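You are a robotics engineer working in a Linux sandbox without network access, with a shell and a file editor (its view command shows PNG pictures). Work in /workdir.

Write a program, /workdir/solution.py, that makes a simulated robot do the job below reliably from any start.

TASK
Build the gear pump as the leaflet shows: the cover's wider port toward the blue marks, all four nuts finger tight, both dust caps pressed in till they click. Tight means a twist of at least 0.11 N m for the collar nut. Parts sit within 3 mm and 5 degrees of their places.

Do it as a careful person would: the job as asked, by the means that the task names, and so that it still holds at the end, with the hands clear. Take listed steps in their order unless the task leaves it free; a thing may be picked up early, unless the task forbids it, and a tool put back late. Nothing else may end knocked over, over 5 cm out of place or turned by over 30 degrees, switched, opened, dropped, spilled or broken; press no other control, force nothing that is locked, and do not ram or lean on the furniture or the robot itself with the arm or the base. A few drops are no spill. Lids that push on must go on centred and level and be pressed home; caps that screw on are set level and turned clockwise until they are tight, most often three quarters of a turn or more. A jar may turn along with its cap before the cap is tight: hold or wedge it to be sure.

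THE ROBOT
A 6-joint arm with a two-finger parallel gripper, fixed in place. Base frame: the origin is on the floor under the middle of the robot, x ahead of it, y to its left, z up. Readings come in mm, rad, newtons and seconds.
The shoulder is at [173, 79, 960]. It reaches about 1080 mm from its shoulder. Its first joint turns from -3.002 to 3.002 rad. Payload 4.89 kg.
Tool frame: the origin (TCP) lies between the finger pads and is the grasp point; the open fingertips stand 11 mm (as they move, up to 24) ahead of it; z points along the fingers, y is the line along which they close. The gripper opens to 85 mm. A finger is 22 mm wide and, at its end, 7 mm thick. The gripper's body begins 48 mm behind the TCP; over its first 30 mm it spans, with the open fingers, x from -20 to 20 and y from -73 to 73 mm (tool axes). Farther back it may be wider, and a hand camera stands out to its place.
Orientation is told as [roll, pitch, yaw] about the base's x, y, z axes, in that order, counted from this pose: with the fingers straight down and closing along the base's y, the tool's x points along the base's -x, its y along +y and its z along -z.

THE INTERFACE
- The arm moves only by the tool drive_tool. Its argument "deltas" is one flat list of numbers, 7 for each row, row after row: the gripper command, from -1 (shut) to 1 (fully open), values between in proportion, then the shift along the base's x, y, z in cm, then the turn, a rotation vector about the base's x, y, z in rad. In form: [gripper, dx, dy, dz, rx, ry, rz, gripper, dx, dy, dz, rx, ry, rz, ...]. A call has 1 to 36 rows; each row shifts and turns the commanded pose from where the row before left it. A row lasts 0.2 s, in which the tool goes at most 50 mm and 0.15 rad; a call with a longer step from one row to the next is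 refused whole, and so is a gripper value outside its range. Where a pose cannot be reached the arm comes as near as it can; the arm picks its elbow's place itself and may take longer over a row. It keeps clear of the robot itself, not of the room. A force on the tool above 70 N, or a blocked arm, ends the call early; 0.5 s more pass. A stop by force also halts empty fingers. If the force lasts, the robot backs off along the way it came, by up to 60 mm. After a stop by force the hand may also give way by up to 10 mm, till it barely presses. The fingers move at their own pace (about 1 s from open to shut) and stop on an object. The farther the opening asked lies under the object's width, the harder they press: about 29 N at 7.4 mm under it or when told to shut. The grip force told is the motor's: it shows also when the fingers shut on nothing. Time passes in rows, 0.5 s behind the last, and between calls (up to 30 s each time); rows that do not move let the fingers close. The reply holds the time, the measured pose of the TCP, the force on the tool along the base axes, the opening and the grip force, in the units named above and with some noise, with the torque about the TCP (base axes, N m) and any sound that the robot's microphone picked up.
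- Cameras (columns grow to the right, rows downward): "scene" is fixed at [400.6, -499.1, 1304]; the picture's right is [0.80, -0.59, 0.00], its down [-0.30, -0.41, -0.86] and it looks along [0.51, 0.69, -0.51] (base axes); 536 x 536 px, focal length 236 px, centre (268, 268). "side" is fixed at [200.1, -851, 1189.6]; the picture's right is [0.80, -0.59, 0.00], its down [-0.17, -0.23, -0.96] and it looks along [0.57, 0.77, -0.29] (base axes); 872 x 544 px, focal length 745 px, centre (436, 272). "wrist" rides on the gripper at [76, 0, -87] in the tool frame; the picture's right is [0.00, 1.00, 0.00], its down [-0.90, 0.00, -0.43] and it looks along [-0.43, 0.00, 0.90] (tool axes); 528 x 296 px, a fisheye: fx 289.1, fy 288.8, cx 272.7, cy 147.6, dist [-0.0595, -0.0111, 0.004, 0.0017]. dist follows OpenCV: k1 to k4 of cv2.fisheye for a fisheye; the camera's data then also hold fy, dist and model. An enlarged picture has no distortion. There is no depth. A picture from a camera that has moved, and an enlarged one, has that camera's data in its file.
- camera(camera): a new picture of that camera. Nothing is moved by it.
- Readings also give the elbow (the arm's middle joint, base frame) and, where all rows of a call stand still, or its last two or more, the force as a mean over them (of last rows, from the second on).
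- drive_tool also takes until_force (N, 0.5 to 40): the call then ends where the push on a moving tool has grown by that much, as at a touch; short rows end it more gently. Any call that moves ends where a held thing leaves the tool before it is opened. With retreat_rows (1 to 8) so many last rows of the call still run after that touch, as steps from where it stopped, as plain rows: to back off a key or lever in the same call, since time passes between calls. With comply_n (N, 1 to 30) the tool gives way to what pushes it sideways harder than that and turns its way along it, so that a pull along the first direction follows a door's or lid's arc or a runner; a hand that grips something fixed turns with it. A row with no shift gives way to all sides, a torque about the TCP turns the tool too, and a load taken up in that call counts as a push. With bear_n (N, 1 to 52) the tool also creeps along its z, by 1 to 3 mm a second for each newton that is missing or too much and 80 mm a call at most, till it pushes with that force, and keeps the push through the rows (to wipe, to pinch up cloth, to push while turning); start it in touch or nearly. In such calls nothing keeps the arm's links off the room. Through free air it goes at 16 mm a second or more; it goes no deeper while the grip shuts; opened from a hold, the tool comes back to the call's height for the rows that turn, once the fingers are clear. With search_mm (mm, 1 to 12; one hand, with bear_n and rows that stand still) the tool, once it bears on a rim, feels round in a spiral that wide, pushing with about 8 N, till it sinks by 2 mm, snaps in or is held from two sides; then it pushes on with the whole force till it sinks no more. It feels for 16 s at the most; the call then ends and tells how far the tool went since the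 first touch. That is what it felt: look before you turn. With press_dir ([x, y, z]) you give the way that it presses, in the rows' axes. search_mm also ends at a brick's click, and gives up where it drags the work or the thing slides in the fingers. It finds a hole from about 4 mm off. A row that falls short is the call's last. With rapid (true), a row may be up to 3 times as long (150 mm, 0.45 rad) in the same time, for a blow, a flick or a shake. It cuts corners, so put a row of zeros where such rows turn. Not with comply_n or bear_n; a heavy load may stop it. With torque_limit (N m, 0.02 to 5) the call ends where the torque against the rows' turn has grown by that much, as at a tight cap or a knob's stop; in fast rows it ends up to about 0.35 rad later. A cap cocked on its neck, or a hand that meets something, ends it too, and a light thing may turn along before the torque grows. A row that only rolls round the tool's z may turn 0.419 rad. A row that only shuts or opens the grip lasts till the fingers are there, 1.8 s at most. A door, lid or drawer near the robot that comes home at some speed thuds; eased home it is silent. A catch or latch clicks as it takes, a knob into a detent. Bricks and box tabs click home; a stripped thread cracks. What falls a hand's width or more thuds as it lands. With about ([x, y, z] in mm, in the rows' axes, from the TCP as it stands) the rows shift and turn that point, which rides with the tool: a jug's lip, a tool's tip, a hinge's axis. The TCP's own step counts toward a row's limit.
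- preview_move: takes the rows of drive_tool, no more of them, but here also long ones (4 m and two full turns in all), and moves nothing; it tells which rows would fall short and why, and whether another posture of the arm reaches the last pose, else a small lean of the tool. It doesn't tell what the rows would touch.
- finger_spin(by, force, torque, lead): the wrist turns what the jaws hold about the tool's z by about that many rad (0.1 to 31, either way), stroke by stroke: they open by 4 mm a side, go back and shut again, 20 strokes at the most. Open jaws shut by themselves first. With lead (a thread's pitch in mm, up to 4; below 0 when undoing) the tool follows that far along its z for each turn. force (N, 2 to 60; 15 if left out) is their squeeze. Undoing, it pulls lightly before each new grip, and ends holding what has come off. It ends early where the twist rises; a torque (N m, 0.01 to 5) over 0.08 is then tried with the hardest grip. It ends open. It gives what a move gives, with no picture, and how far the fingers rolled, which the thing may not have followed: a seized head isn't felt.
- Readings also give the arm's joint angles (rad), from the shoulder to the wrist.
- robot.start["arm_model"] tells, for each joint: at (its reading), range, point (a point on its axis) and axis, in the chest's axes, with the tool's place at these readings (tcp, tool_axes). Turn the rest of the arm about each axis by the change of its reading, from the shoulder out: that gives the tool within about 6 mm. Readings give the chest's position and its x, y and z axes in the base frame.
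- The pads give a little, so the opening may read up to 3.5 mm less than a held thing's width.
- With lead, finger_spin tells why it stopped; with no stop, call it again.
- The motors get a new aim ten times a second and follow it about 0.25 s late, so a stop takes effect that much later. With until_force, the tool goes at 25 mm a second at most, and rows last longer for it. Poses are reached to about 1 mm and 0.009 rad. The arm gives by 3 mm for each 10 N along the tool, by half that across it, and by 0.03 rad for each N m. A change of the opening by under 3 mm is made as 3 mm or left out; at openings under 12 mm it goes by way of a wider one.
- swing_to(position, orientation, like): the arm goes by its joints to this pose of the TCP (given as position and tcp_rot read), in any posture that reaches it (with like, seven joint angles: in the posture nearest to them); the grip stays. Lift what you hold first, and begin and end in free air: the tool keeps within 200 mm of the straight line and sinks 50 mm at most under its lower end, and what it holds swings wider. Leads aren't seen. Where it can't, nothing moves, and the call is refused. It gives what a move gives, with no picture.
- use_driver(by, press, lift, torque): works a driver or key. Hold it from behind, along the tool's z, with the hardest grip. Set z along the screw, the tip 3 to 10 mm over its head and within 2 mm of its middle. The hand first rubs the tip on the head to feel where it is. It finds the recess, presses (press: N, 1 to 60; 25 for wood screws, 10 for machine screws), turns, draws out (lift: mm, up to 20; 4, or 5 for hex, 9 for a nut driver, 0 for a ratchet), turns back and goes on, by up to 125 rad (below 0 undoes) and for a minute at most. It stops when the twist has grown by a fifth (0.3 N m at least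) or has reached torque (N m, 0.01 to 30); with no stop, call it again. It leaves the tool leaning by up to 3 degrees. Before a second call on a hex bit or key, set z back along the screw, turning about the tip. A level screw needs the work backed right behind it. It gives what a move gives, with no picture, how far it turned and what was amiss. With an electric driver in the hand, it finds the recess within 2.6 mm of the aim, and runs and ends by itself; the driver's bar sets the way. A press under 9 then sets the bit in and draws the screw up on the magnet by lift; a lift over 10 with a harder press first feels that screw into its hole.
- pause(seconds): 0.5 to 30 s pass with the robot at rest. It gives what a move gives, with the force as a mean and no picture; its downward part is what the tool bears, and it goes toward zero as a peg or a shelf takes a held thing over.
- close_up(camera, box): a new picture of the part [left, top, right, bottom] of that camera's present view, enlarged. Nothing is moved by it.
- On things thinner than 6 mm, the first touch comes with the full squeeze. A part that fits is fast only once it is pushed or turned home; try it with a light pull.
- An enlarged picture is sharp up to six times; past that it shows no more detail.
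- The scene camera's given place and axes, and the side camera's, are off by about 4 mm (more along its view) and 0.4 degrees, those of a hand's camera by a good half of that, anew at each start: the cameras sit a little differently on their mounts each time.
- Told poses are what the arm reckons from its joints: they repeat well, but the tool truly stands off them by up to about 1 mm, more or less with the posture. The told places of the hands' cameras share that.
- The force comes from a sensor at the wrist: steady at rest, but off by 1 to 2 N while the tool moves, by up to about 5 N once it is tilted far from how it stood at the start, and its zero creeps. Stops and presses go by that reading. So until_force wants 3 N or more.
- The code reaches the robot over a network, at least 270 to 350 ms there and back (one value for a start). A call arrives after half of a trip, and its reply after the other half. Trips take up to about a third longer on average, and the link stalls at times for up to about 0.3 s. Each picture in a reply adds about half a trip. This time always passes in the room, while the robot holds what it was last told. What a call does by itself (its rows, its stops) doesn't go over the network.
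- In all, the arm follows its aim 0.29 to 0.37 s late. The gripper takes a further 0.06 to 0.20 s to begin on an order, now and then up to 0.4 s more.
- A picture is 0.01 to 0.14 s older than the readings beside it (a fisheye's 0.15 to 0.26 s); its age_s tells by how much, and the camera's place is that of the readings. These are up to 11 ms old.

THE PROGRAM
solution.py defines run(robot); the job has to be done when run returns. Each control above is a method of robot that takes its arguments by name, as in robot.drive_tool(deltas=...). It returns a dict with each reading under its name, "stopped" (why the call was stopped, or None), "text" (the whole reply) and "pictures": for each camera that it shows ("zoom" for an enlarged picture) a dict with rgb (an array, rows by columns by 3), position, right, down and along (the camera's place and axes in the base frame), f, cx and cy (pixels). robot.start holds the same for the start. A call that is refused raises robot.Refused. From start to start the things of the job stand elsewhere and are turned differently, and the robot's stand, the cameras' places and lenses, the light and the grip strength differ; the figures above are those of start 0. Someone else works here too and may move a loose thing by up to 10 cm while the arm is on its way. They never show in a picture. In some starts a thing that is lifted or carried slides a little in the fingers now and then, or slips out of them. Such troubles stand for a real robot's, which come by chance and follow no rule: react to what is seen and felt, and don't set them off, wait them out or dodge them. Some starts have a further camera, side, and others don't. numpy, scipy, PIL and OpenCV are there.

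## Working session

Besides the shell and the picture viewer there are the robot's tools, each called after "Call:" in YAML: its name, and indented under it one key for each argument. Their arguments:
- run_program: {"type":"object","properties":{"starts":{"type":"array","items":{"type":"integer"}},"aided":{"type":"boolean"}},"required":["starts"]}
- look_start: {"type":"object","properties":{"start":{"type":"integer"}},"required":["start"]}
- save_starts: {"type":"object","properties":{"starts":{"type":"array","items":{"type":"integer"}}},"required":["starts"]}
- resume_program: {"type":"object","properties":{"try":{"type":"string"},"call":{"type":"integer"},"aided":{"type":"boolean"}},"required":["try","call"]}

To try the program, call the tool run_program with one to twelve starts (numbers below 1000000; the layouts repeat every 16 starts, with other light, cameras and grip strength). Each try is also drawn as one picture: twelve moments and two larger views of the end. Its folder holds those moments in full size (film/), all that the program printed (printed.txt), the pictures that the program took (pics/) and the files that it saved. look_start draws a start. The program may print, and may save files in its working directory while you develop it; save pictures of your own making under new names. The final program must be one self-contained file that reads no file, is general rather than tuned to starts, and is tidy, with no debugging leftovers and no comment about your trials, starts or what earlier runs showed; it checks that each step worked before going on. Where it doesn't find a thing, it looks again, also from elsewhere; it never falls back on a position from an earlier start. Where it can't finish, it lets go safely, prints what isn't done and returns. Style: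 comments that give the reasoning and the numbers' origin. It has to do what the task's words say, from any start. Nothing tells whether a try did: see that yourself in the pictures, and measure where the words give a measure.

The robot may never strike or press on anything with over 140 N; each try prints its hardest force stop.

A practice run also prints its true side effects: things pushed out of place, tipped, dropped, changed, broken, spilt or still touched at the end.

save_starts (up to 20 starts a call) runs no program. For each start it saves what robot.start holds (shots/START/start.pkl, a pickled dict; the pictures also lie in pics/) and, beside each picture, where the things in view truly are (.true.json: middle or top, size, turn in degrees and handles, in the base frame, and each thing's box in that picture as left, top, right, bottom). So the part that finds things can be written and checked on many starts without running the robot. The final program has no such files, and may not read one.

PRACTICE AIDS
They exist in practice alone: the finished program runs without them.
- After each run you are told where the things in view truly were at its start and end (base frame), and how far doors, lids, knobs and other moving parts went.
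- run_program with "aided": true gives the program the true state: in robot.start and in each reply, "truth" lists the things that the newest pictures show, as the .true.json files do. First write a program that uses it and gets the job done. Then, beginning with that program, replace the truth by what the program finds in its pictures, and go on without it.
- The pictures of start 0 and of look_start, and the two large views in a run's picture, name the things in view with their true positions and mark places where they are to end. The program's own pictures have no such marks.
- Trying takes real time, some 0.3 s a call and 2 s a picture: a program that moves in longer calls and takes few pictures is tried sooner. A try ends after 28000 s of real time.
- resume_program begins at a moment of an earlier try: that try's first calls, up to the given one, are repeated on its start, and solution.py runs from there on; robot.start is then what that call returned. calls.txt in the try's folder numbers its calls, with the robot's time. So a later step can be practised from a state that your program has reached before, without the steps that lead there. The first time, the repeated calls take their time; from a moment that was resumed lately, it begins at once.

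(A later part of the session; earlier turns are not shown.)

```bash
cd /workdir && cat src/a_head.py src/b_shapes.py src/c_vision.py
```

```text
"""Build the gear pump: find each part with the hand camera, set it in the leaflet's order, check it.

Lengths are in mm, angles in rad, forces in N.  A pose is a 4 x 4 matrix in the base frame unless
its name says otherwise.  Every part's own z is its upward axis when built in, with 0 at its foot.
"""
import functools
import itertools

import cv2
import numpy as np
from scipy.ndimage import grey_dilation, maximum_filter1d
from scipy.spatial.transform import Rotation

X, Y, Z = np.eye(3)
HALF_TURN = np.diag([-1.0, -1.0, 1.0, 1.0])
RANDOM = np.random.default_rng(0)


# ------------------------------------------------------------------------------------- geometry

def turn(vector):
    return Rotation.from_rotvec(vector).as_matrix()


def turn_vector(matrix):
    return Rotation.from_matrix(matrix[:3, :3]).as_rotvec()


def pose(point=(0, 0, 0), axes=np.eye(3)):
    result = np.eye(4)
    result[:3, :3], result[:3, 3] = axes, point
    return result


def inverse(frame):
    return pose(-frame[:3, :3].T @ frame[:3, 3], frame[:3, :3].T)


def carry(frame, points):
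    """Points given in `frame`, told in the frame that `frame` stands in."""
    return np.asarray(points, float) @ frame[:3, :3].T + frame[:3, 3]


def shifted(frame, vector):
    return pose(frame[:3, 3] + vector, frame[:3, :3])


def heading(vector):
    return np.arctan2(vector[1], vector[0])


def level(angle):
    return np.array([np.cos(angle), np.sin(angle), 0.0])


def wrap(angle, period=2 * np.pi):
    return (angle + period / 2) % period - period / 2


def length(vector):
    return np.linalg.norm(vector, axis=-1)


def angle_between(a, b):
    return np.arccos(np.clip(a @ b / (length(a) * length(b)), -1, 1))


# --------------------------------------------------------------------------------------- shapes

def circle(radius, x=0.0, y=0.0):
    a = np.linspace(0, 2 * np.pi, max(24, int(6 * radius)), endpoint=False)
    return np.c_[x + radius * np.cos(a), y + radius * np.sin(a)]


def oblong(half_x, half_y, corner, x=0.0, y=0.0):
    points = []
    for k, (sx, sy) in enumerate(((1, 1), (-1, 1), (-1, -1), (1, -1))):
        for a in (k + np.linspace(0, 1, 6)) * np.pi / 2:
            points.append((x + sx * (half_x - corner) + corner * np.cos(a),
                           y + sy * (half_y - corner) + corner * np.sin(a)))
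    return np.array(points)


def hexagon(flats):
    """Two flats face along y."""
    return np.array([level(a)[:2] for a in np.arange(6) * np.pi / 3]) * flats / np.sqrt(3)


def toothed():
    """Ten teeth, one of them along x; a flank is given as (radius, half width)."""
    flank = [(9.3, 1.55), (11.75, 1.75), (13.5, 1.4), (15.0, 0.6)]
    tooth = np.array([(r, -w, 0) for r, w in flank] + [(r, w, 0) for r, w in flank[::-1]])
    return np.vstack([tooth @ turn(Z * k * np.pi / 5).T for k in range(10)])[:, :2]


def cavity(radius, apart):
    """Two overlapping bores."""
    half = np.pi - np.arccos(apart / radius)
    arc = np.array([level(a)[:2] * radius + (apart, 0) for a in np.linspace(-half, half, 60)[:-1]])
    return np.vstack([arc, -arc])


def lattice(low, high, spacing):
    """Points that fill a box, its faces included."""
    ticks = [np.linspace(a, b, int(np.ceil((b - a) / spacing)) + 1) for a, b in zip(low, high)]
    return np.stack(np.meshgrid(*ticks), -1).reshape(-1, len(ticks))


def through_box(points, rays, low, high):
    """How far along each ray it enters and leaves the box."""
    hits = (np.array([low, high])[:, None] - points) / np.where(np.abs(rays) < 1e-9, 1e-9, rays)
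    return np.maximum(hits.min(0).max(1), 0.6), hits.max(0).min(1)


class Prism:
    """An outline drawn out from `low` to `high`, with through holes, bevels and marks on its two ends."""

    def __init__(self, outline, low, high, holes=(), bevel=(0, 0), marks=((), ())):
        self.outline, self.low, self.high = outline, low, high
        self.holes, self.bevel, self.marks = holes, bevel, marks


class Shape:
    """A union of prisms that can tell which of its edges a camera sees."""
    CELL = 0.25

    def __init__(self, *prisms, spacing=1.0):
        self.prisms, self.spacing = prisms, spacing
        self.cuts = np.unique([z for p in prisms for z in (p.low, p.high)]).astype(float)
        self.half = np.abs(np.vstack([p.outline for p in prisms])).max(axis=0)
        self.height = self.cuts[-1]
        self.middle = Z * (self.cuts[0] + self.cuts[-1]) / 2
        self.radius = length(np.r_[self.half, self.height - self.middle[2]])
        self.rims = np.vstack([rim for p in prisms for rim in self._rims(p)])
        self.slabs = np.array([self._slab(z) for z in (self.cuts[1:] + self.cuts[:-1]) / 2])
        self.corners = [np.vstack([np.c_[p.outline, np.full(len(p.outline), z)] for z in (p.low, p.high)])
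                        for p in prisms]
        cells = lattice(np.r_[-self.half, self.cuts[0]] + 0.5, np.r_[self.half, self.height] - 0.5, 1.3 * spacing)
        self.filling = cells[self.contains(cells)]

    def walls(self):
        """For each prism, points all over its outer wall."""
        return [np.array([np.r_[xy, z] for xy in self._samples(p.outline, 0.5)[0]
                          for z in np.linspace(p.low + p.bevel[0] / 2, p.high - p.bevel[1] / 2,
                                               int(2 * (p.high - p.low)) + 2)]) for p in self.prisms]

    @staticmethod
    def _samples(loop, spacing):
        """Evenly spread points of a closed line, and its direction at each."""
        sides = np.roll(loop, -1, axis=0) - loop
        ends = np.cumsum(length(sides))
        count = max(12, int(ends[-1] / spacing))
        at = (np.arange(count) + 0.5) * ends[-1] / count
        k = np.searchsorted(ends, at)
        along = sides[k] / length(sides[k])[:, None]
        return loop[k] + sides[k] - along * (ends[k] - at)[:, None], along

    def _rims(self, prism):
        """Rows of: point, direction, and the normals of the two faces that meet there."""
        for z, up, bevel, marks in zip((prism.low, prism.high), (-1, 1), prism.bevel, prism.marks):
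            for loop in (prism.outline, *prism.holes, *marks):
                xy, along = self._samples(loop, self.spacing)
                flat = np.zeros((len(xy), 1))
                point, face = np.c_[xy, flat + z], np.c_[flat, flat, flat + up]
                wall = np.c_[along[:, 1], -along[:, 0], flat] if loop is prism.outline else face
                if loop is prism.outline and bevel:
                    slope = (wall + face) / np.sqrt(2)
                    yield np.c_[point - wall * bevel, along, flat, face, slope]
                    yield np.c_[point - face * bevel, along, flat, wall, slope]
                else:
                    yield np.c_[point, along, flat, face, wall]

    def _slab(self, z):
        """The section at height z as a raster, a cell thinner so that no face hides itself."""
        raster = np.zeros((2 * self.half[::-1] / self.CELL).astype(int) + 9, np.uint8)
        for prism in (p for p in self.prisms if p.low < z < p.high):
            for loop, value in [(prism.outline, 1)] + [(h, 0) for h in prism.holes]:
                cells = (loop + self.half) / self.CELL + 4
                cv2.fillPoly(raster, [np.round(cells * 16).astype(np.int32)], value, shift=4)
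        return cv2.erode(raster, np.ones((5, 5), np.uint8)).astype(bool)

    def contains(self, points):
        slab = np.searchsorted(self.cuts, points[..., 2]) - 1
        near = (slab >= 0) & (slab < len(self.slabs)) & (np.abs(points[..., :2]) < self.half).all(-1)
        cell = ((points[near][:, :2] + self.half) / self.CELL + 4.5).astype(int)
        near[near] = self.slabs[slab[near], cell[:, 1], cell[:, 0]]
        return near

    def hides(self, points, eye):
        """Which of the points (own frame) lie behind this shape for a camera at `eye`."""
        ray = (eye - points) / length(eye - points)[:, None]
        enter, leave = through_box(points, ray, np.r_[-self.half, self.cuts[0]], np.r_[self.half, self.height])
        hidden = leave > enter
        if hidden.any():
            span = (leave - enter)[hidden, None]
            steps = enter[hidden, None] + span * np.linspace(0, 1, int(min(span.max(), 70)) + 3)
            marched = points[hidden, None] + ray[hidden, None] * steps[..., None]
            hidden[hidden] = self.contains(marched).any(axis=1)
        return hidden

    def edges(self, eye):
        """Points and directions of the rims and outlines that are seen from `eye` (own frame)."""
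        ray = (eye - self.rims[:, :3]) / length(eye - self.rims[:, :3])[:, None]
        facing = np.maximum((ray * self.rims[:, 6:9]).sum(1), (ray * self.rims[:, 9:]).sum(1)) > 0.06
        found = [self.rims[facing, :6]]
        for prism in self.prisms:
            sides = np.roll(prism.outline, -1, axis=0) - prism.outline
            to_eye = eye[:2] - prism.outline
            front = sides[:, 1] * to_eye[:, 0] > sides[:, 0] * to_eye[:, 1]
            for corner in prism.outline[front != np.roll(front, 1)]:
                steep = length(eye[:2] - corner) / length(eye - np.r_[corner, prism.high])
                step = self.spacing / max(steep, 0.05)
                zs = np.arange(prism.low + prism.bevel[0] + step / 2, prism.high - prism.bevel[1], step)
                found.append(np.array([np.r_[corner, z, Z] for z in zs]).reshape(-1, 6))
        found = np.vstack(found)
        found = found[~self.hides(found[:, :3], eye)]
        return found[:, :3], found[:, 3:]


# ---------------------------------------------------------------------------------------- parts

# Colours, as the logarithms of red / green and blue / green less those of the bench's paint.
UNSEEN, GREEN, GREY, WARM, RED, BLUE = range(6)
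HUES = [(GREY, 0.22, 0.15), (WARM, 0.45, -0.2), (WARM, 0.4, -0.7), (RED, 1.1, 0.0), (BLUE, -0.3, 0.6)]
UPRIGHT, SIDEWAYS = ("standing", "inverted"), ("lying", "edgewise")  # the ways to rest on the bench


class Kind:
    """A sort of thing, and how it is gripped when it stands the right way up.

    The fingers close along its own y on `width`, their tips at its own height `tips`.  It looks the
    same after a turn by `period` (0 if round).  On its side it rests on the rim `lying`: that rim's
    height and radius, and the angle by which the top end droops.  A plate's side is its short end;
    on its long one it rests "edgewise".
    """

    def __init__(self, name, shape, colour, period, width=0.0, tips=0.0, lying=None, reversible=False):
        self.name, self.shape, self.colour, self.period = name, shape, colour, period
        self.width, self.tips, self.reversible = width, tips, reversible
        self.rests = {"standing": np.eye(4)}
        if lying:
            at, radius, droop = lying
            axes = turn(Y * droop) @ (np.c_[Y, Z, X] if period < np.pi else np.c_[Z, -Y, X])
            self.rests["lying"] = pose(turn(Y * droop) @ (-at, 0, radius), axes)
            if period >= np.pi:
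                self.rests["edgewise"] = pose((-at, 0, shape.half[1]), np.c_[Y, Z, X])
        if width and not reversible:
            self.rests["inverted"] = pose(Z * shape.height, turn(X * np.pi))


# All sizes were measured on enlarged pictures of the parts, rectified onto their faces.  The pump's
# frame has its origin on top of the base plate, between the bores, and x toward the blue marks.
STUDS = [(34, 20), (-34, -20), (34, -20), (-34, 20)]  # crosswise, the order for the nuts
STUD_TOP = 76.1
DOWEL, BORE = 36.0, 12.75
BENCH = 740.0  # height of the bench top
DECK = 46.0  # top of the base plate over the bench
WIDE_PORT, NARROW_PORT = 13.3, -13.9
RACK_TOP = 38.7
TOOTH = np.pi / 5
PLATE = oblong(43.8, 28.9, 7)
STUD_HOLES = [circle(4.4, x, y) for x, y in STUDS]
DOWEL_HOLES = [circle(4.25, x) for x in (DOWEL, -DOWEL)]
SHAFT_HOLES = [circle(6.27, x) for x in (BORE, -BORE)]
HOUSING_HOLES = STUD_HOLES + DOWEL_HOLES + [cavity(15.43, BORE)]
PORTS = [circle(9.5, WIDE_PORT), circle(12.7, WIDE_PORT), circle(6.7, NARROW_PORT), circle(10.15, NARROW_PORT)]


def shaft_gear(below):
    return Shape(Prism(circle(6), 0, below, bevel=(1.5, 0)), Prism(toothed(), below, below + 19.6),
                 Prism(circle(6), below + 19.6, below + 46.5, bevel=(0, 1.5)))


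def plate(height, **details):
    return Shape(Prism(PLATE, 0, height, **details), spacing=1.5)


def dust_cap(plug, flange, head):
    return Shape(Prism(circle(plug), 0, 8.5, bevel=(1.3, 0)), Prism(circle(flange), 8.5, 10.5),
                 Prism(circle(head), 10.5, 22.9), spacing=0.8)


FIXTURE = Kind("base", Shape(
    Prism(oblong(95.1, 50.2, 7), -DECK, -38.2, marks=((), [oblong(8, 25, 2, 82), oblong(18, 7, 2, 52, 41.4)])),
    *[Prism(oblong(10.6, 29.7, 1, x), -38.2, -19.2) for x in (52.8, -52.8)],
    Prism(oblong(65.9, 32.7, 10), -19.2, 0,
          holes=[circle(r, side * x) for r, x in ((4.1, DOWEL), (6.2, BORE)) for side in (1, -1)]),
    *[Prism(circle(8.8, x), 0, 1.5) for x in (56, -56)],
    *[Prism(circle(3.7, x, y), 0, STUD_TOP, bevel=(0, 1.3)) for x, y in STUDS], spacing=1.5), GREY, 2 * np.pi)
FIXTURE.rests["standing"] = pose(Z * DECK)
# The tops of the fixture's bolt heads, which stand at any turn and so give no edges to go by.
BOLTS = [np.c_[circle(7.5, side * x, y), np.full(45, z + 7)] for side in (1, -1)
         for x, y, z in ((82.5, 38, -38.2), (82.5, -38, -38.2), (56, 0, 0))]
RACK = Kind("rack", Shape(Prism(oblong(97.3, 22.5, 2), 0, RACK_TOP, holes=[
    circle(r, x) for r, x in ((6.6, -71.3), (6.6, -15.7), (4.9, 32.3), (4.9, 74.3))]), spacing=2), WARM, 2 * np.pi)
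PIN = Kind("dowel pin", Shape(Prism(circle(4), 0, 61, bevel=(1.5, 1.5)), spacing=0.7), GREY, 0,
           width=8, tips=46, lying=(30.5, 4, 0), reversible=True)
DRIVE = Kind("drive gear", shaft_gear(32.7), GREY, TOOTH, width=12, tips=59, lying=(42.5, 14.4, 0))
IDLER = Kind("idler gear", shaft_gear(12.7), GREY, TOOTH, width=12, tips=39, lying=(22.5, 14.4, 0))
THICK = Kind("thick housing", plate(19.9, holes=HOUSING_HOLES), GREY, np.pi,
             width=57.8, tips=4, lying=(10, 43.8, 0), reversible=True)
THIN = Kind("thin housing", plate(10, holes=HOUSING_HOLES), GREY, np.pi, width=57.8, tips=1.5, reversible=True)
CENTRE = Kind("centre plate", plate(10, holes=STUD_HOLES + DOWEL_HOLES + SHAFT_HOLES), WARM, np.pi,
              width=57.8, tips=1.5, reversible=True)
COVER = Kind("cover", plate(23.7, holes=STUD_HOLES, marks=(DOWEL_HOLES + SHAFT_HOLES, PORTS)), GREY, 2 * np.pi,
             width=57.8, tips=6, lying=(12, 43.8, 0))
NARROW = Kind("narrow gear", Shape(Prism(toothed(), 0, 9.5, holes=[circle(6.4)])), GREY, TOOTH,
              width=28.9, tips=1.8, reversible=True)
NUT = Kind("collar nut", Shape(Prism(circle(8.55), 0, 1.75), Prism(hexagon(13), 1.75, 16.4, holes=[circle(4)]),
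                               spacing=0.7), WARM, np.pi / 3, width=13, tips=4.5, lying=(1.75, 8.55, 0.14))
BLUE_CAP = Kind("blue cap", dust_cap(9.2, 11.5, 9.7), BLUE, 0, width=19.4, tips=12, lying=(10.5, 11.5, 0.14))
RED_CAP = Kind("red cap", dust_cap(6.5, 8.95, 7.4), RED, 0, width=14.8, tips=12, lying=(10.5, 8.95, 0.12))
< truncated lines 314-365 >
..."Whether it is a flat thing that stands on its rim."""
        return self.shape.height < self.shape.half.min() and abs(self.frame[2, 2]) < 0.2 and self.on_bench

    def among(self, things):
        """Whether one of the things is this one, seen anew.  Surveys agree to 3 mm."""
        return any(other.kind in alike(self.kind) and length(other.middle - self.middle) < 5 for other in things)

    def points(self, count):
        return carry(self.frame, self.shape.filling[::len(self.shape.filling) // count + 1])

    def hides(self, points, eye):
        back = inverse(self.frame)
        return self.shape.hides(carry(back, points), carry(back, eye))

# ------------------------------------------------------------------------- pictures and fitting

def disc(radius):
    return cv2.getStructuringElement(cv2.MORPH_ELLIPSE, (2 * int(radius) + 1,) * 2)


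def slopes(image, least_grain):
    """An image's slopes along x and y, in units of its grain.  Most of it is plain, so that is the median."""
    both = [cv2.Sobel(image, cv2.CV_32F, *order, scale=1 / 8) for order in ((1, 0), (0, 1))]
    return np.array(both) / np.float32(max(np.median(length(np.dstack(both))), least_grain))


def edgeness(dx, dy, nx, ny):
    """Slope across an edge of that normal, less the slope along it."""
    return np.maximum(length(dx * nx + dy * ny) - length(dx * ny - dy * nx), 0)


class View:
    """A picture whose camera sits at `mount` on `tool`; `hand` lists the hand's boxes on that tool."""

    def __init__(self, picture, tool, mount=np.eye(4), hand=()):
        self.picture, self.tool, self.frame, self.hand = picture, tool, tool @ mount, hand
        self.rgb = np.asarray(picture["rgb"])
        self.size = np.array(self.rgb.shape[1::-1])
        self.focal = np.array([picture["f"], picture.get("fy", picture["f"])])
        self.centre = np.array([picture["cx"], picture["cy"]]) - 0.5
        self.lens = picture.get("dist")
        # The root evens out the contrast of edges on dark and on bright parts.
        self.slope = slopes(cv2.GaussianBlur(np.sqrt(self.rgb.astype(np.float32) / 255), (0, 0), 0.9), 0.0012)

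    @property
    def eye(self):
        return self.frame[:3, 3]

    def _bend(self, angle):
        return angle * (1 + sum(k * angle ** (2 * i + 2) for i, k in enumerate(self.lens)))

    def project(self, points):
        local = (points - self.eye) @ self.frame[:3, :3]
        if self.lens is None:
            scale = 1 / np.maximum(local[..., 2], 1e-3)
        else:
            out = np.maximum(length(local[..., :2]), 1e-9)
            scale = self._bend(np.arctan2(out, local[..., 2])) / out
        return self.centre + self.focal * local[..., :2] * scale[..., None]

    def onto(self, pixels, z):
        """Where the rays through these pixels meet the level z."""
        flat = (np.asarray(pixels, float) - self.centre) / self.focal
        if self.lens is not None:
            angle = out = np.maximum(length(flat), 1e-9)
            for _ in range(8):
                angle = angle + out - self._bend(angle)
            flat = flat * (np.tan(angle) / out)[..., None]
        ray = np.concatenate([flat, np.ones_like(flat[..., :1])], -1) @ self.frame[:3, :3].T
        return self.eye + ray * ((z - self.eye[2]) / ray[..., 2:])

    def inside(self, pixels, border=2):
        return ((pixels >= border) & (pixels < self.size - 1 - border)).all(-1)

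    def scale(self, point):
        """Pixels to the mm at that point."""
        step = self.project(np.array([point, point + self.frame[:3, 0]]))
        return length(step[1] - step[0])

    def sample(self, image, pixels):
        pixels = np.asarray(pixels, np.float32)
        return cv2.remap(image, pixels[..., 0], pixels[..., 1], cv2.INTER_LINEAR)

    def unhidden(self, points, solids=()):
        seen = np.ones(len(points), bool)
        local = carry(inverse(self.tool), points)
        rays = carry(inverse(self.tool), self.eye) - local
        for low, high in self.hand:
            enter, leave = through_box(local, rays / length(rays)[:, None], low - 0.3, high + 0.3)
            seen &= leave < enter
        for thing in solids:
            seen &= ~thing.hides(points, self.eye)
        return seen

    def shows(self, points, solids):
        """The share of the points that are in the picture and not hidden."""
        return (self.inside(self.project(points), 6) & self.unhidden(points, solids)).mean()

    def silhouette(self, clouds, border):
        """Which pixels the clouds' convex hulls cover, with `border` pixels to spare."""
        mask = np.zeros(self.rgb.shape[:2], np.uint8)
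        for cloud in clouds:
            cloud = cloud[(cloud - self.eye) @ self.frame[:3, 2] > 10]
            if len(cloud):
                cv2.fillConvexPoly(mask, cv2.convexHull(np.round(self.project(cloud)).astype(np.int32)), 1)
        return cv2.dilate(mask, disc(border)) > 0

    def tones(self):
        """For each pixel, the logarithms of red / green, blue / green and green."""
        soft = np.log(cv2.GaussianBlur(self.rgb.astype(np.float32), (0, 0), 1.0) + 6)  # +6 calms dark pixels
        return np.dstack([soft[..., ::2] - soft[..., 1:2], soft[..., 1]])

    def hue_slope(self):
        return slopes(cv2.GaussianBlur(self.tones[..., :2], (0, 0), 0.8), 0.002)

    def colours(self):
        """Each pixel's colour class.  Hues count from the bench's, which takes out the camera's cast."""
        hue = self.tones[..., :2].copy()
        paint = hue[(hue[..., 0] < -0.14) & (hue[..., 1] < 0.03) & (hue[..., 1] > hue[..., 0])]
        hue -= np.median(paint, axis=0) if len(paint) > 0.03 * self.size.prod() else (-0.27, -0.11)
        nearest = np.argmin([length(hue - np.float32(known[1:])) for known in HUES], axis=0)
        colours = np.array([known[0] for known in HUES], np.uint8)[nearest]
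        colours[length(hue) < 0.13] = GREEN  # shade and gloss move the paint's hue by up to 0.1
        colours[self.silhouette([carry(self.tool, lattice(*box, 15)) for box in self.hand], 8)] = UNSEEN
        return colours

    def changes(self, old):
        """For each pixel, from 0 to 1, how plainly it differs from an older picture from the same place."""
        pixels = old.project(self.onto(np.dstack(np.meshgrid(*map(np.arange, self.size))), BENCH + DECK))
        then = old.sample(old.tones, pixels)
        now = self.tones - np.median(self.tones - then, axis=(0, 1))  # the camera may set its exposure anew
        # Edges may lie two pixels apart.  Shadows only darken, and grain makes up to 4 %.
        more, less = now - cv2.dilate(then, disc(2)), cv2.erode(then, disc(2)) - now
        off = np.maximum(more * (1.5, 1.5, 0.7), less * (1.5, 1.5, 0.3)).max(axis=-1)
        return np.clip((off - 0.04) / 0.1, 0, 1) * old.inside(pixels)

    def outline(self, shape, frame, solids=()):
        """The shape's edge points that are seen (own frame), their pixels and normals there."""
        points, along = shape.edges(carry(inverse(frame), self.eye))
        pixels = self.project(carry(frame, points))
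        keep = self.inside(pixels) & self.unhidden(carry(frame, points), solids)
        along = self.project(carry(frame, points[keep] + 0.1 * along[keep])) - pixels[keep]
        normals = np.c_[along[:, 1], -along[:, 0]] / np.maximum(length(along), 1e-9)[:, None]
        return points[keep], pixels[keep], normals

    def slope_for(self, shape, frame):
        """The highlights along a fallen pin are stronger than its outline, which the hue shows on the bench."""
        fallen = shape is PIN.shape and abs(frame[2, 2]) < 0.9 and carry(frame, shape.middle)[2] < BENCH + DECK
        return self.hue_slope if fallen else self.slope

    def match(self, shape, frame, reach, solids=()):
        """For each seen edge point, the picture's edge within `reach` mm across it."""
        points, pixels, normals = self.outline(shape, frame, solids)
        if len(points) < 8:
            return np.zeros((0, 3)), np.zeros((0, 2)), np.zeros((0, 2)), np.zeros(0)
        span = max(reach * self.scale(carry(frame, shape.middle)), 1.5)
        steps = np.arange(-np.ceil(2 * span) - 1, np.ceil(2 * span) + 2) / 2
        across = pixels[:, None] + normals[:, None] * steps[:, None]
        dx, dy = (self.sample(image, across) for image in self.slope_for(shape, frame))
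        strength = edgeness(dx, dy, normals[:, :1, None], normals[:, 1:, None])
        before, here, after = strength[:, :-2], strength[:, 1:-1], strength[:, 2:]
        worth = (here > before) * (here >= after) * here / (here + 6)
        k = (worth * np.exp(-(steps[1:-1] / span) ** 2)).argmax(axis=1)
        before, here, after, worth = (a[np.arange(len(k)), k] for a in (before, here, after, worth))
        offset = steps[k + 1] + 0.25 * (after - before) / np.maximum(2 * here - before - after, 1e-6)
        return points, pixels + normals * np.where(worth > 0, offset, 0)[:, None], normals, worth

    def misses(self, frame, matches):
        """How far (mm) the matched edges lie from where the pose puts them."""
        points, targets, normals, _ = matches
        if not len(points):
            return np.zeros(0)
        points = carry(frame, points)
        return ((self.project(points) - targets) * normals).sum(1) / self.scale(points.mean(axis=0))

    def belies(self, shape, frame, solids):
        """Whether the thing's tones show it to be the other way round, or up, from this pose."""
        eye = carry(inverse(frame), self.eye)
        for points, facing, tone, (least, most) in TELLTALES.get(shape, ()):
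            sides = [carry(frame, side[~shape.hides(side, eye)]) for side in (points, points * (-1, -1, 1))]
            sides = [self.project(side)[self.inside(self.project(side)) & self.unhidden(side, solids)]
                     for side in sides]
            if angle_between(facing, eye) < 1.2 and min(map(len, sides)) >= 12:
                own, opposite = (np.median(self.sample(self.tones, pixels[None]) @ tone) for pixels in sides)
                return not least < own - opposite < most
        return False

    def support(self, shape, frame, solids=()):
        """The share of the seen edge points that lie on a plain edge of the picture."""
        matches = self.match(shape, frame, 0.6, solids)
        if not len(matches[0]) or self.belies(shape, frame, solids):
            return 0.0
        allowed = max(0.45, 0.9 / self.scale(carry(frame, shape.middle)))
        return float(np.mean((np.abs(self.misses(frame, matches)) < allowed) & (matches[3] > 0.3)))

    def search(self, shape, frames, reach, solids=(), best=3):
        """Slide each pose over the bench by up to `reach`; the best as (score, pose)."""
        middle = carry(frames[0], shape.middle)
        shrink = min(1.0, 1.5 / self.scale(middle))  # cells of 0.7 mm are fine enough to start a fit
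        span = int(np.ceil(reach * self.scale(middle) * shrink))
        around = int(1.3 * shape.radius * self.scale(middle) + span / shrink) + 4
        low = np.clip(self.project(middle).astype(int) - around, 0, self.size - 8)
        high = np.clip(self.project(middle).astype(int) + around, low + 8, self.size)
        dx, dy = self.slope_for(shape, frames[0])[:, low[1]:high[1], low[0]:high[0]]
        maps = []
        for a in np.arange(8) * np.pi / 8:
            edge = edgeness(dx, dy, *level(a)[:2].astype(np.float32)).astype(np.float32)
            edge = cv2.dilate(edge / (edge + 6), np.ones((int(1 / shrink) | 1,) * 2, np.uint8))
            edge = cv2.resize(edge, None, fx=shrink, fy=shrink, interpolation=cv2.INTER_AREA)
            edge = cv2.GaussianBlur(edge, (0, 0), 0.7)
            # Less its surroundings, so that clutter scores no better than a plain bench.
            maps.append(np.pad(edge - 0.7 * cv2.GaussianBlur(edge, (0, 0), 4), span + 1))
        windows = np.lib.stride_tricks.sliding_window_view(np.array(maps), (2 * span + 1,) * 2, (1, 2))
        found = []
        for frame in frames:
            _, pixels, normals = self.outline(shape, frame, solids)
            cells = np.round((pixels - low + 0.5) * shrink + 0.5).astype(int)
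            keep = ((cells >= 0) & (cells < windows.shape[2:0:-1])).all(1)
            if keep.sum() < 8:
                continue
            bins = np.round(heading(normals[keep].T) * 8 / np.pi).astype(int) % 8
            scores = windows[bins, cells[keep, 1], cells[keep, 0]].sum(axis=0) / (keep.sum() + 10)
            slide = (np.array(np.unravel_index(scores.argmax(), scores.shape))[::-1] - span) / shrink
            middle = carry(frame, shape.middle)
            moved = self.onto(self.project(middle) + slide, middle[2])
            found.append((float(scores.max()), shifted(frame, moved - middle)))
        return sorted(found, key=lambda item: -item[0])[:best]


def settle(misses, worth, state, spread, tolerance):
    """Robust least squares for a state whose entries are expected within `spread` of zero."""
    free = np.flatnonzero(spread)
    state = state.copy()
    base = misses(state)
    slopes = np.array([(misses(state + 0.01 * spread * (np.arange(len(state)) == k)) - base) / 0.01
                       for k in free]).T
    step = np.zeros(len(free))
    for _ in range(5):
        # Neighbouring edge points share their errors, so each counts as good to 1 mm only.
        weight = worth / (1 + ((base + slopes @ step) / tolerance) ** 2) ** 2
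        step = -np.linalg.solve(slopes.T * weight @ slopes + np.eye(len(free)),
                                slopes.T * weight @ base + state[free] / spread[free])
    state[free] += step * spread[free]
    return state


def nudged(frame, state, pivot, axes=np.eye(3)):
    """The pose shifted by state[:3] and turned about `pivot` by state[3:], both along `axes`."""
    rotation = turn(axes @ state[3:6])
    return pose(pivot + rotation @ (frame[:3, 3] - pivot) + axes @ state[:3], rotation @ frame[:3, :3])


def fit(shape, frame, views, spread, solids=(), axes=np.eye(3), reaches=(1.8, 1.2, 0.8, 0.6)):
    """Draw a pose onto the pictures' edges.  Returns the pose and its support."""
    pivot, state, spread = carry(frame, shape.middle), np.zeros(6), np.array(spread, float)
    for reach in reaches:
        matches = [view.match(shape, nudged(frame, state, pivot, axes), reach, solids) for view in views]
        worth = np.concatenate([m[3] for m in matches])
        if not len(worth):
            return frame, 0.0

        def misses(trial):
            placed = nudged(frame, trial, pivot, axes)
            return np.concatenate([view.misses(placed, m) for view, m in zip(views, matches)])

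        state = settle(misses, worth, state, spread, 0.8 * reach)
    frame = nudged(frame, state, pivot, axes)
    return frame, float(np.mean([view.support(shape, frame, solids) for view in views]))
```

```bash
cd /workdir && sed -n 245,311p src/b_shapes.py; cat src/d_arm.py
```

```text
                               spacing=0.7), WARM, np.pi / 3, width=13, tips=4.5, lying=(1.75, 8.55, 0.14))
BLUE_CAP = Kind("blue cap", dust_cap(9.2, 11.5, 9.7), BLUE, 0, width=19.4, tips=12, lying=(10.5, 11.5, 0.14))
RED_CAP = Kind("red cap", dust_cap(6.5, 8.95, 7.4), RED, 0, width=14.8, tips=12, lying=(10.5, 8.95, 0.12))
PLATES, SHAFTS, CAPS = (THICK, THIN, CENTRE, COVER), (DRIVE, IDLER), (BLUE_CAP, RED_CAP)
# What the rack holds: the kind, the hole's place along the rack, and the height of the part's foot.
RACK_HOLES = [(DRIVE, -71.3, RACK_TOP - 32.7), (IDLER, -15.7, RACK_TOP - 12.7), (PIN, 32.3, 5.0), (PIN, 74.3, 5.0)]
# Outlines hardly tell one end or face from the other, but tones do: the cover is darker just inside its
# wide port than opposite, beside the narrow one, but alike on its underside; the fixture is bluer at its
# marks.  Each entry: the points, the way they face, the tone's weights, and the range of the difference,
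# which is 0.6 or more where there is one.
TELLTALES = {
    COVER.shape: [(np.c_[circle(8.1, WIDE_PORT), np.full(48, 23.7)], Z, (0, 0, -1), (0.3, np.inf)),
                  (np.c_[circle(8.1, WIDE_PORT), np.zeros(48)], -Z, (0, 0, -1), (-0.4, 0.4))],
    FIXTURE.shape: [(np.vstack([lattice((76, -22, -38), (88, 22, -38), 5), lattice((37, 37, -38), (67, 46, -38), 5)]),
                     Z, (-1, 1, 0), (-0.3, np.inf))]}


def alike(kind):
    """The kinds that it may be taken for from afar."""
    return next((group for group in (PLATES, SHAFTS) if kind in group), (kind,))


class Thing:
    """A thing at a pose, in one of its kind's rests or else "askew".

    How well pictures bear it out, from 0 to 1, is told by its `edges`, and in all by its `support`.
    """

    def __init__(self, kind, frame, rest="standing", support=0.0):
        self.kind, self.shape, self.frame, self.rest = kind, kind.shape, frame, rest
        self.support = self.edges = support

    @property
    def middle(self):
        return carry(self.frame, self.shape.middle)

    @property
    def blocks(self):
        return [carry(self.frame, corners) for corners in self.shape.corners]

    @property
    def top(self):
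        return max(block[:, 2].max() for block in self.blocks)

    @property
    def bottom(self):
        return min(block[:, 2].min() for block in self.blocks)

    @property
    def on_bench(self):
        return self.bottom < BENCH + 2.5

    @property
    def on_edge(self):
        """Whether it is a flat thing that stands on its rim."""
        return self.shape.height < self.shape.half.min() and abs(self.frame[2, 2]) < 0.2 and self.on_bench

    def among(self, things):
        """Whether one of the things is this one, seen anew.  Surveys agree to 3 mm."""
        return any(other.kind in alike(self.kind) and length(other.middle - self.middle) < 5 for other in things)

    def points(self, count):
        return carry(self.frame, self.shape.filling[::len(self.shape.filling) // count + 1])

    def hides(self, points, eye):
        back = inverse(self.frame)
        return self.shape.hides(carry(back, points), carry(back, eye))

# ------------------------------------------------------------------------------------------ arm

FINGERS_DOWN = np.diag([-1.0, 1.0, -1.0])
FULL_OPENING = 85.0
LINK_RADIUS = 62.0  # of the forearm and the wrist, with the 6 mm that the arm's model may be off


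def hand_axes(yaw, tilt=0.0):
    """Fingers down, the camera looking toward `yaw`; a tilt swings the fingertips that way."""
    return turn(Z * yaw) @ turn(-Y * tilt) @ FINGERS_DOWN


def fingertip(opening):
    """How far the fingertips stand ahead of the TCP: they ride on links of 57 mm."""
    return np.sqrt(57.15 ** 2 - (opening / 2 - 5) ** 2) - 32.5


def hand_boxes(opening):
    """The hand as boxes in the tool frame, measured on pictures of it from two sides.

    The last three, the two cameras' housings and the gripper's base, are out of the camera's view.
    """
    y, z = opening / 2, fingertip(opening)
    finger = [((-11, y, z - 38), (11, y + 6.8, z)),  # pad
              ((-7.5, y + 6.8, z - 38), (7.5, y + 14.5, z - 6)),  # its back
              ((-14, y, z - 60), (14, y + 18, z - 38)),  # knuckles
              ((-14, y + 18, z - 60), (14, y + 34, z - 44)),
              ((-19.5, 0, z - 78), (19.5, min(y + 44, 73), z - 60)),  # links
              ((-19.5, 0, -105), (19.5, 73, z - 78))]
    other = [((a[0], -b[1], a[2]), (b[0], -a[1], b[2])) for a, b in finger]
    return np.array(finger + other + [((-20, -25, -105), (20, 25, -48)), ((-57, -20, -122), (-30, 20, -84)),
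                                      ((38, -16, -125), (101, 16, -84)), ((-38, -38, -150), (38, 38, -104))])


class Kinematics:
    """The arm's joints as the robot describes them, for many postures at once."""

    def __init__(self, start):
        model = start["arm_model"]
        chest = pose(start["chest position"], np.array(start["chest axes"]).T)
        self.at, self.limits = np.array(model["at"]), np.array(model["range"])
        self.points = carry(chest, model["point"])
        self.axes = np.array(model["axis"]) @ chest[:3, :3].T
        self.tool = chest @ pose(model["tcp"], np.array(model["tool_axes"]).T)
        self.foot = np.r_[self.points[0, :2], BENCH]

    def forward(self, joints):
        """Tool poses, and each joint's point and axis."""
        moved = np.tile(np.eye(4), (len(joints), 1, 1))
        points, axes = [], []
        for point, axis, angle in zip(self.points, self.axes, (joints - self.at).T):
            points.append(moved[:, :3, :3] @ point + moved[:, :3, 3])
            axes.append(moved[:, :3, :3] @ axis)
            step = np.tile(np.eye(4), (len(joints), 1, 1))
            step[:, :3, :3] = turn(angle[:, None] * axis)
            step[:, :3, 3] = point - step[:, :3, :3] @ point
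            moved = moved @ step
        return moved @ self.tool, np.stack(points, 1), np.stack(axes, 1)

    def swivel(self, tools):
        """How far the hand is turned from having its camera on the side of the arm."""
        return wrap(heading(tools[..., :3, 1].T) - np.pi / 2 - heading((tools[..., :3, 3] - self.foot).T))

    def solve(self, tools):
        """Joint angles in the starting posture's family, and which of the poses they reach."""
        tools = np.asarray(tools)
        joints = np.tile(self.at, (len(tools), 1))
        joints[:, 0] += wrap(heading((tools[:, :3, 3] - self.points[0]).T)
                             - heading(self.tool[:3, 3] - self.points[0]))
        for _ in range(40):
            now, points, axes = self.forward(joints)
            twist = Rotation.from_matrix(tools[:, :3, :3] @ now[:, :3, :3].transpose(0, 2, 1)).as_rotvec()
            error = np.c_[tools[:, :3, 3] - now[:, :3, 3], 200 * twist]
            if np.abs(error).max() < 0.2:
                break
            slopes = np.concatenate([np.cross(axes, now[:, None, :3, 3] - points), 200 * axes], -1)
            step = np.linalg.solve(slopes @ slopes.transpose(0, 2, 1) + 25 * np.eye(7),
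                                   slopes @ error[..., None])[..., 0]
            joints += step / np.maximum(1, np.abs(step).max(1, keepdims=True) / 0.4)
            joints[:, 6] = wrap(joints[:, 6])
            joints[:, 3] = np.maximum(joints[:, 3], 0.16)  # a stretched elbow has no reach to spare
        spare = np.minimum(joints - self.limits[:, 0], self.limits[:, 1] - joints)
        return joints, (length(error) < 1.5) & (spare.min(axis=1) > -1e-6) & (spare[:, 6] > 0.07)

    def spines(self, tools):
        """Points along the axes of the forearm and the wrist's links at each pose, and which poses are reached."""
        joints, reached = self.solve(tools)
        points = self.forward(joints)[1]
        # The last link runs 100 mm along the tool's z to the wrist's corner.
        bends = [points[:, 6], points[:, 6] - 100 * tools[:, :3, 2], points[:, 5], points[:, 4], points[:, 3]]
        return np.hstack([np.linspace(a, b, 20, axis=1) for a, b in zip(bends, bends[1:])]), reached


class Arm:
    """Moves by poses rather than rows, and takes pictures with the hand camera."""

    def __init__(self, robot):
        self.robot, self.kinematics, self.heard = robot, Kinematics(robot.start), []
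        self.read(robot.start)
        self.aim, self.asked, self.foot = self.tool, FULL_OPENING, self.kinematics.foot
        self.lens = robot.start["pictures"]["wrist"]
        self.mount = inverse(self.tool) @ self.told(self.lens)

    @staticmethod
    def told(picture):
        axes = Rotation.from_matrix(np.c_[picture["right"], picture["down"], picture["along"]])
        return pose(picture["position"], axes.as_matrix())

    def read(self, reply):
        self.reply = reply
        self.tool = pose(reply["position"],
                         Rotation.from_euler("xyz", reply["tcp_rot"]).as_matrix() @ FINGERS_DOWN)
        self.force, self.opening = np.array(reply["ft_force"]), reply["gripper_width"]
        self.heard += [line for line in reply["text"].splitlines() if line.startswith("heard")]
        return reply

    @property
    def holds(self):
        """The motor also pulls when the fingers are shut on nothing."""
        return self.reply["gripper_force"] > 4 and self.opening > 1.5

    def go(self, *goals, opening=None, stride=40.0, swing=0.12, rest=0, **options):
        """Straight through the goals, `stride` mm a row.  False if the move was cut short."""
        self.asked = self.asked if opening is None else float(np.clip(opening, 0, FULL_OPENING))
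        grip = 2 * self.asked / FULL_OPENING - 1
        rows = []
        for goal in goals:
            shift, twist = goal[:3, 3] - self.aim[:3, 3], turn_vector(goal @ inverse(self.aim))
            count = int(np.ceil(max(length(shift) / stride, length(twist) / swing, 1)))
            # The robot rounds each row to 0.1 mm; rounding the running sum keeps that from adding up.
            path = np.round(np.linspace(0 * shift, shift, count + 1), 1)
            twist = np.round(twist / count, 4)
            rows += [[grip, *(step / 10), *twist] for step in np.diff(path, axis=0)]
            self.aim = pose(self.aim[:3, 3] + path[-1], turn(twist * count) @ self.aim[:3, :3])
        rows += [[grip, 0, 0, 0, 0, 0, 0]] * rest
        for k in range(0, len(rows), 36):
            reply = self.read(self.robot.drive_tool(deltas=np.ravel(rows[k:k + 36]).tolist(), **options))
            if reply["stopped"] or "out of reach" in reply["text"] or "leant on" in reply["text"]:
                self.aim = self.tool
                return False
        if "bear_n" in options:
            self.aim = self.tool
        return True

    def trim_aim(self):
        """In free air the tool is where it was aimed, to 0.3 mm; what is left tells how far the count is off."""
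        off = np.r_[self.tool[:3, 3] - self.aim[:3, 3], turn_vector(self.tool @ inverse(self.aim))]
        self.aim = nudged(self.aim, off * (0.3 if length(off) < 1.2 else 1), self.aim[:3, 3])

    def spin(self, **options):
        """Turn a nut stroke by stroke.  True if the twist rose to the torque asked for."""
        reply = self.read(self.robot.finger_spin(**options))
        self.aim, self.asked = self.tool, self.opening
        return "rose to the torque" in (reply["stopped"] or "")

    def zoom(self, box):
        picture = self.robot.close_up(camera="wrist", box=[float(x) for x in box])["pictures"]["zoom"]
        return View({**picture, "box": box}, self.tool, self.mount, hand_boxes(self.opening)[:-3])

    def picture(self, point, radius):
        """The hand camera's view, enlarged to `radius` mm around a point."""
        wide = View(self.lens, self.tool, self.mount)
        # Below 88 px across, six times enlarged, there is no more detail.
        half = np.clip(radius * wide.scale(point), 44, 130)
        middle = np.clip(wide.project(point), half, wide.size - half)
        return self.zoom(np.r_[middle - half, middle + half])
```

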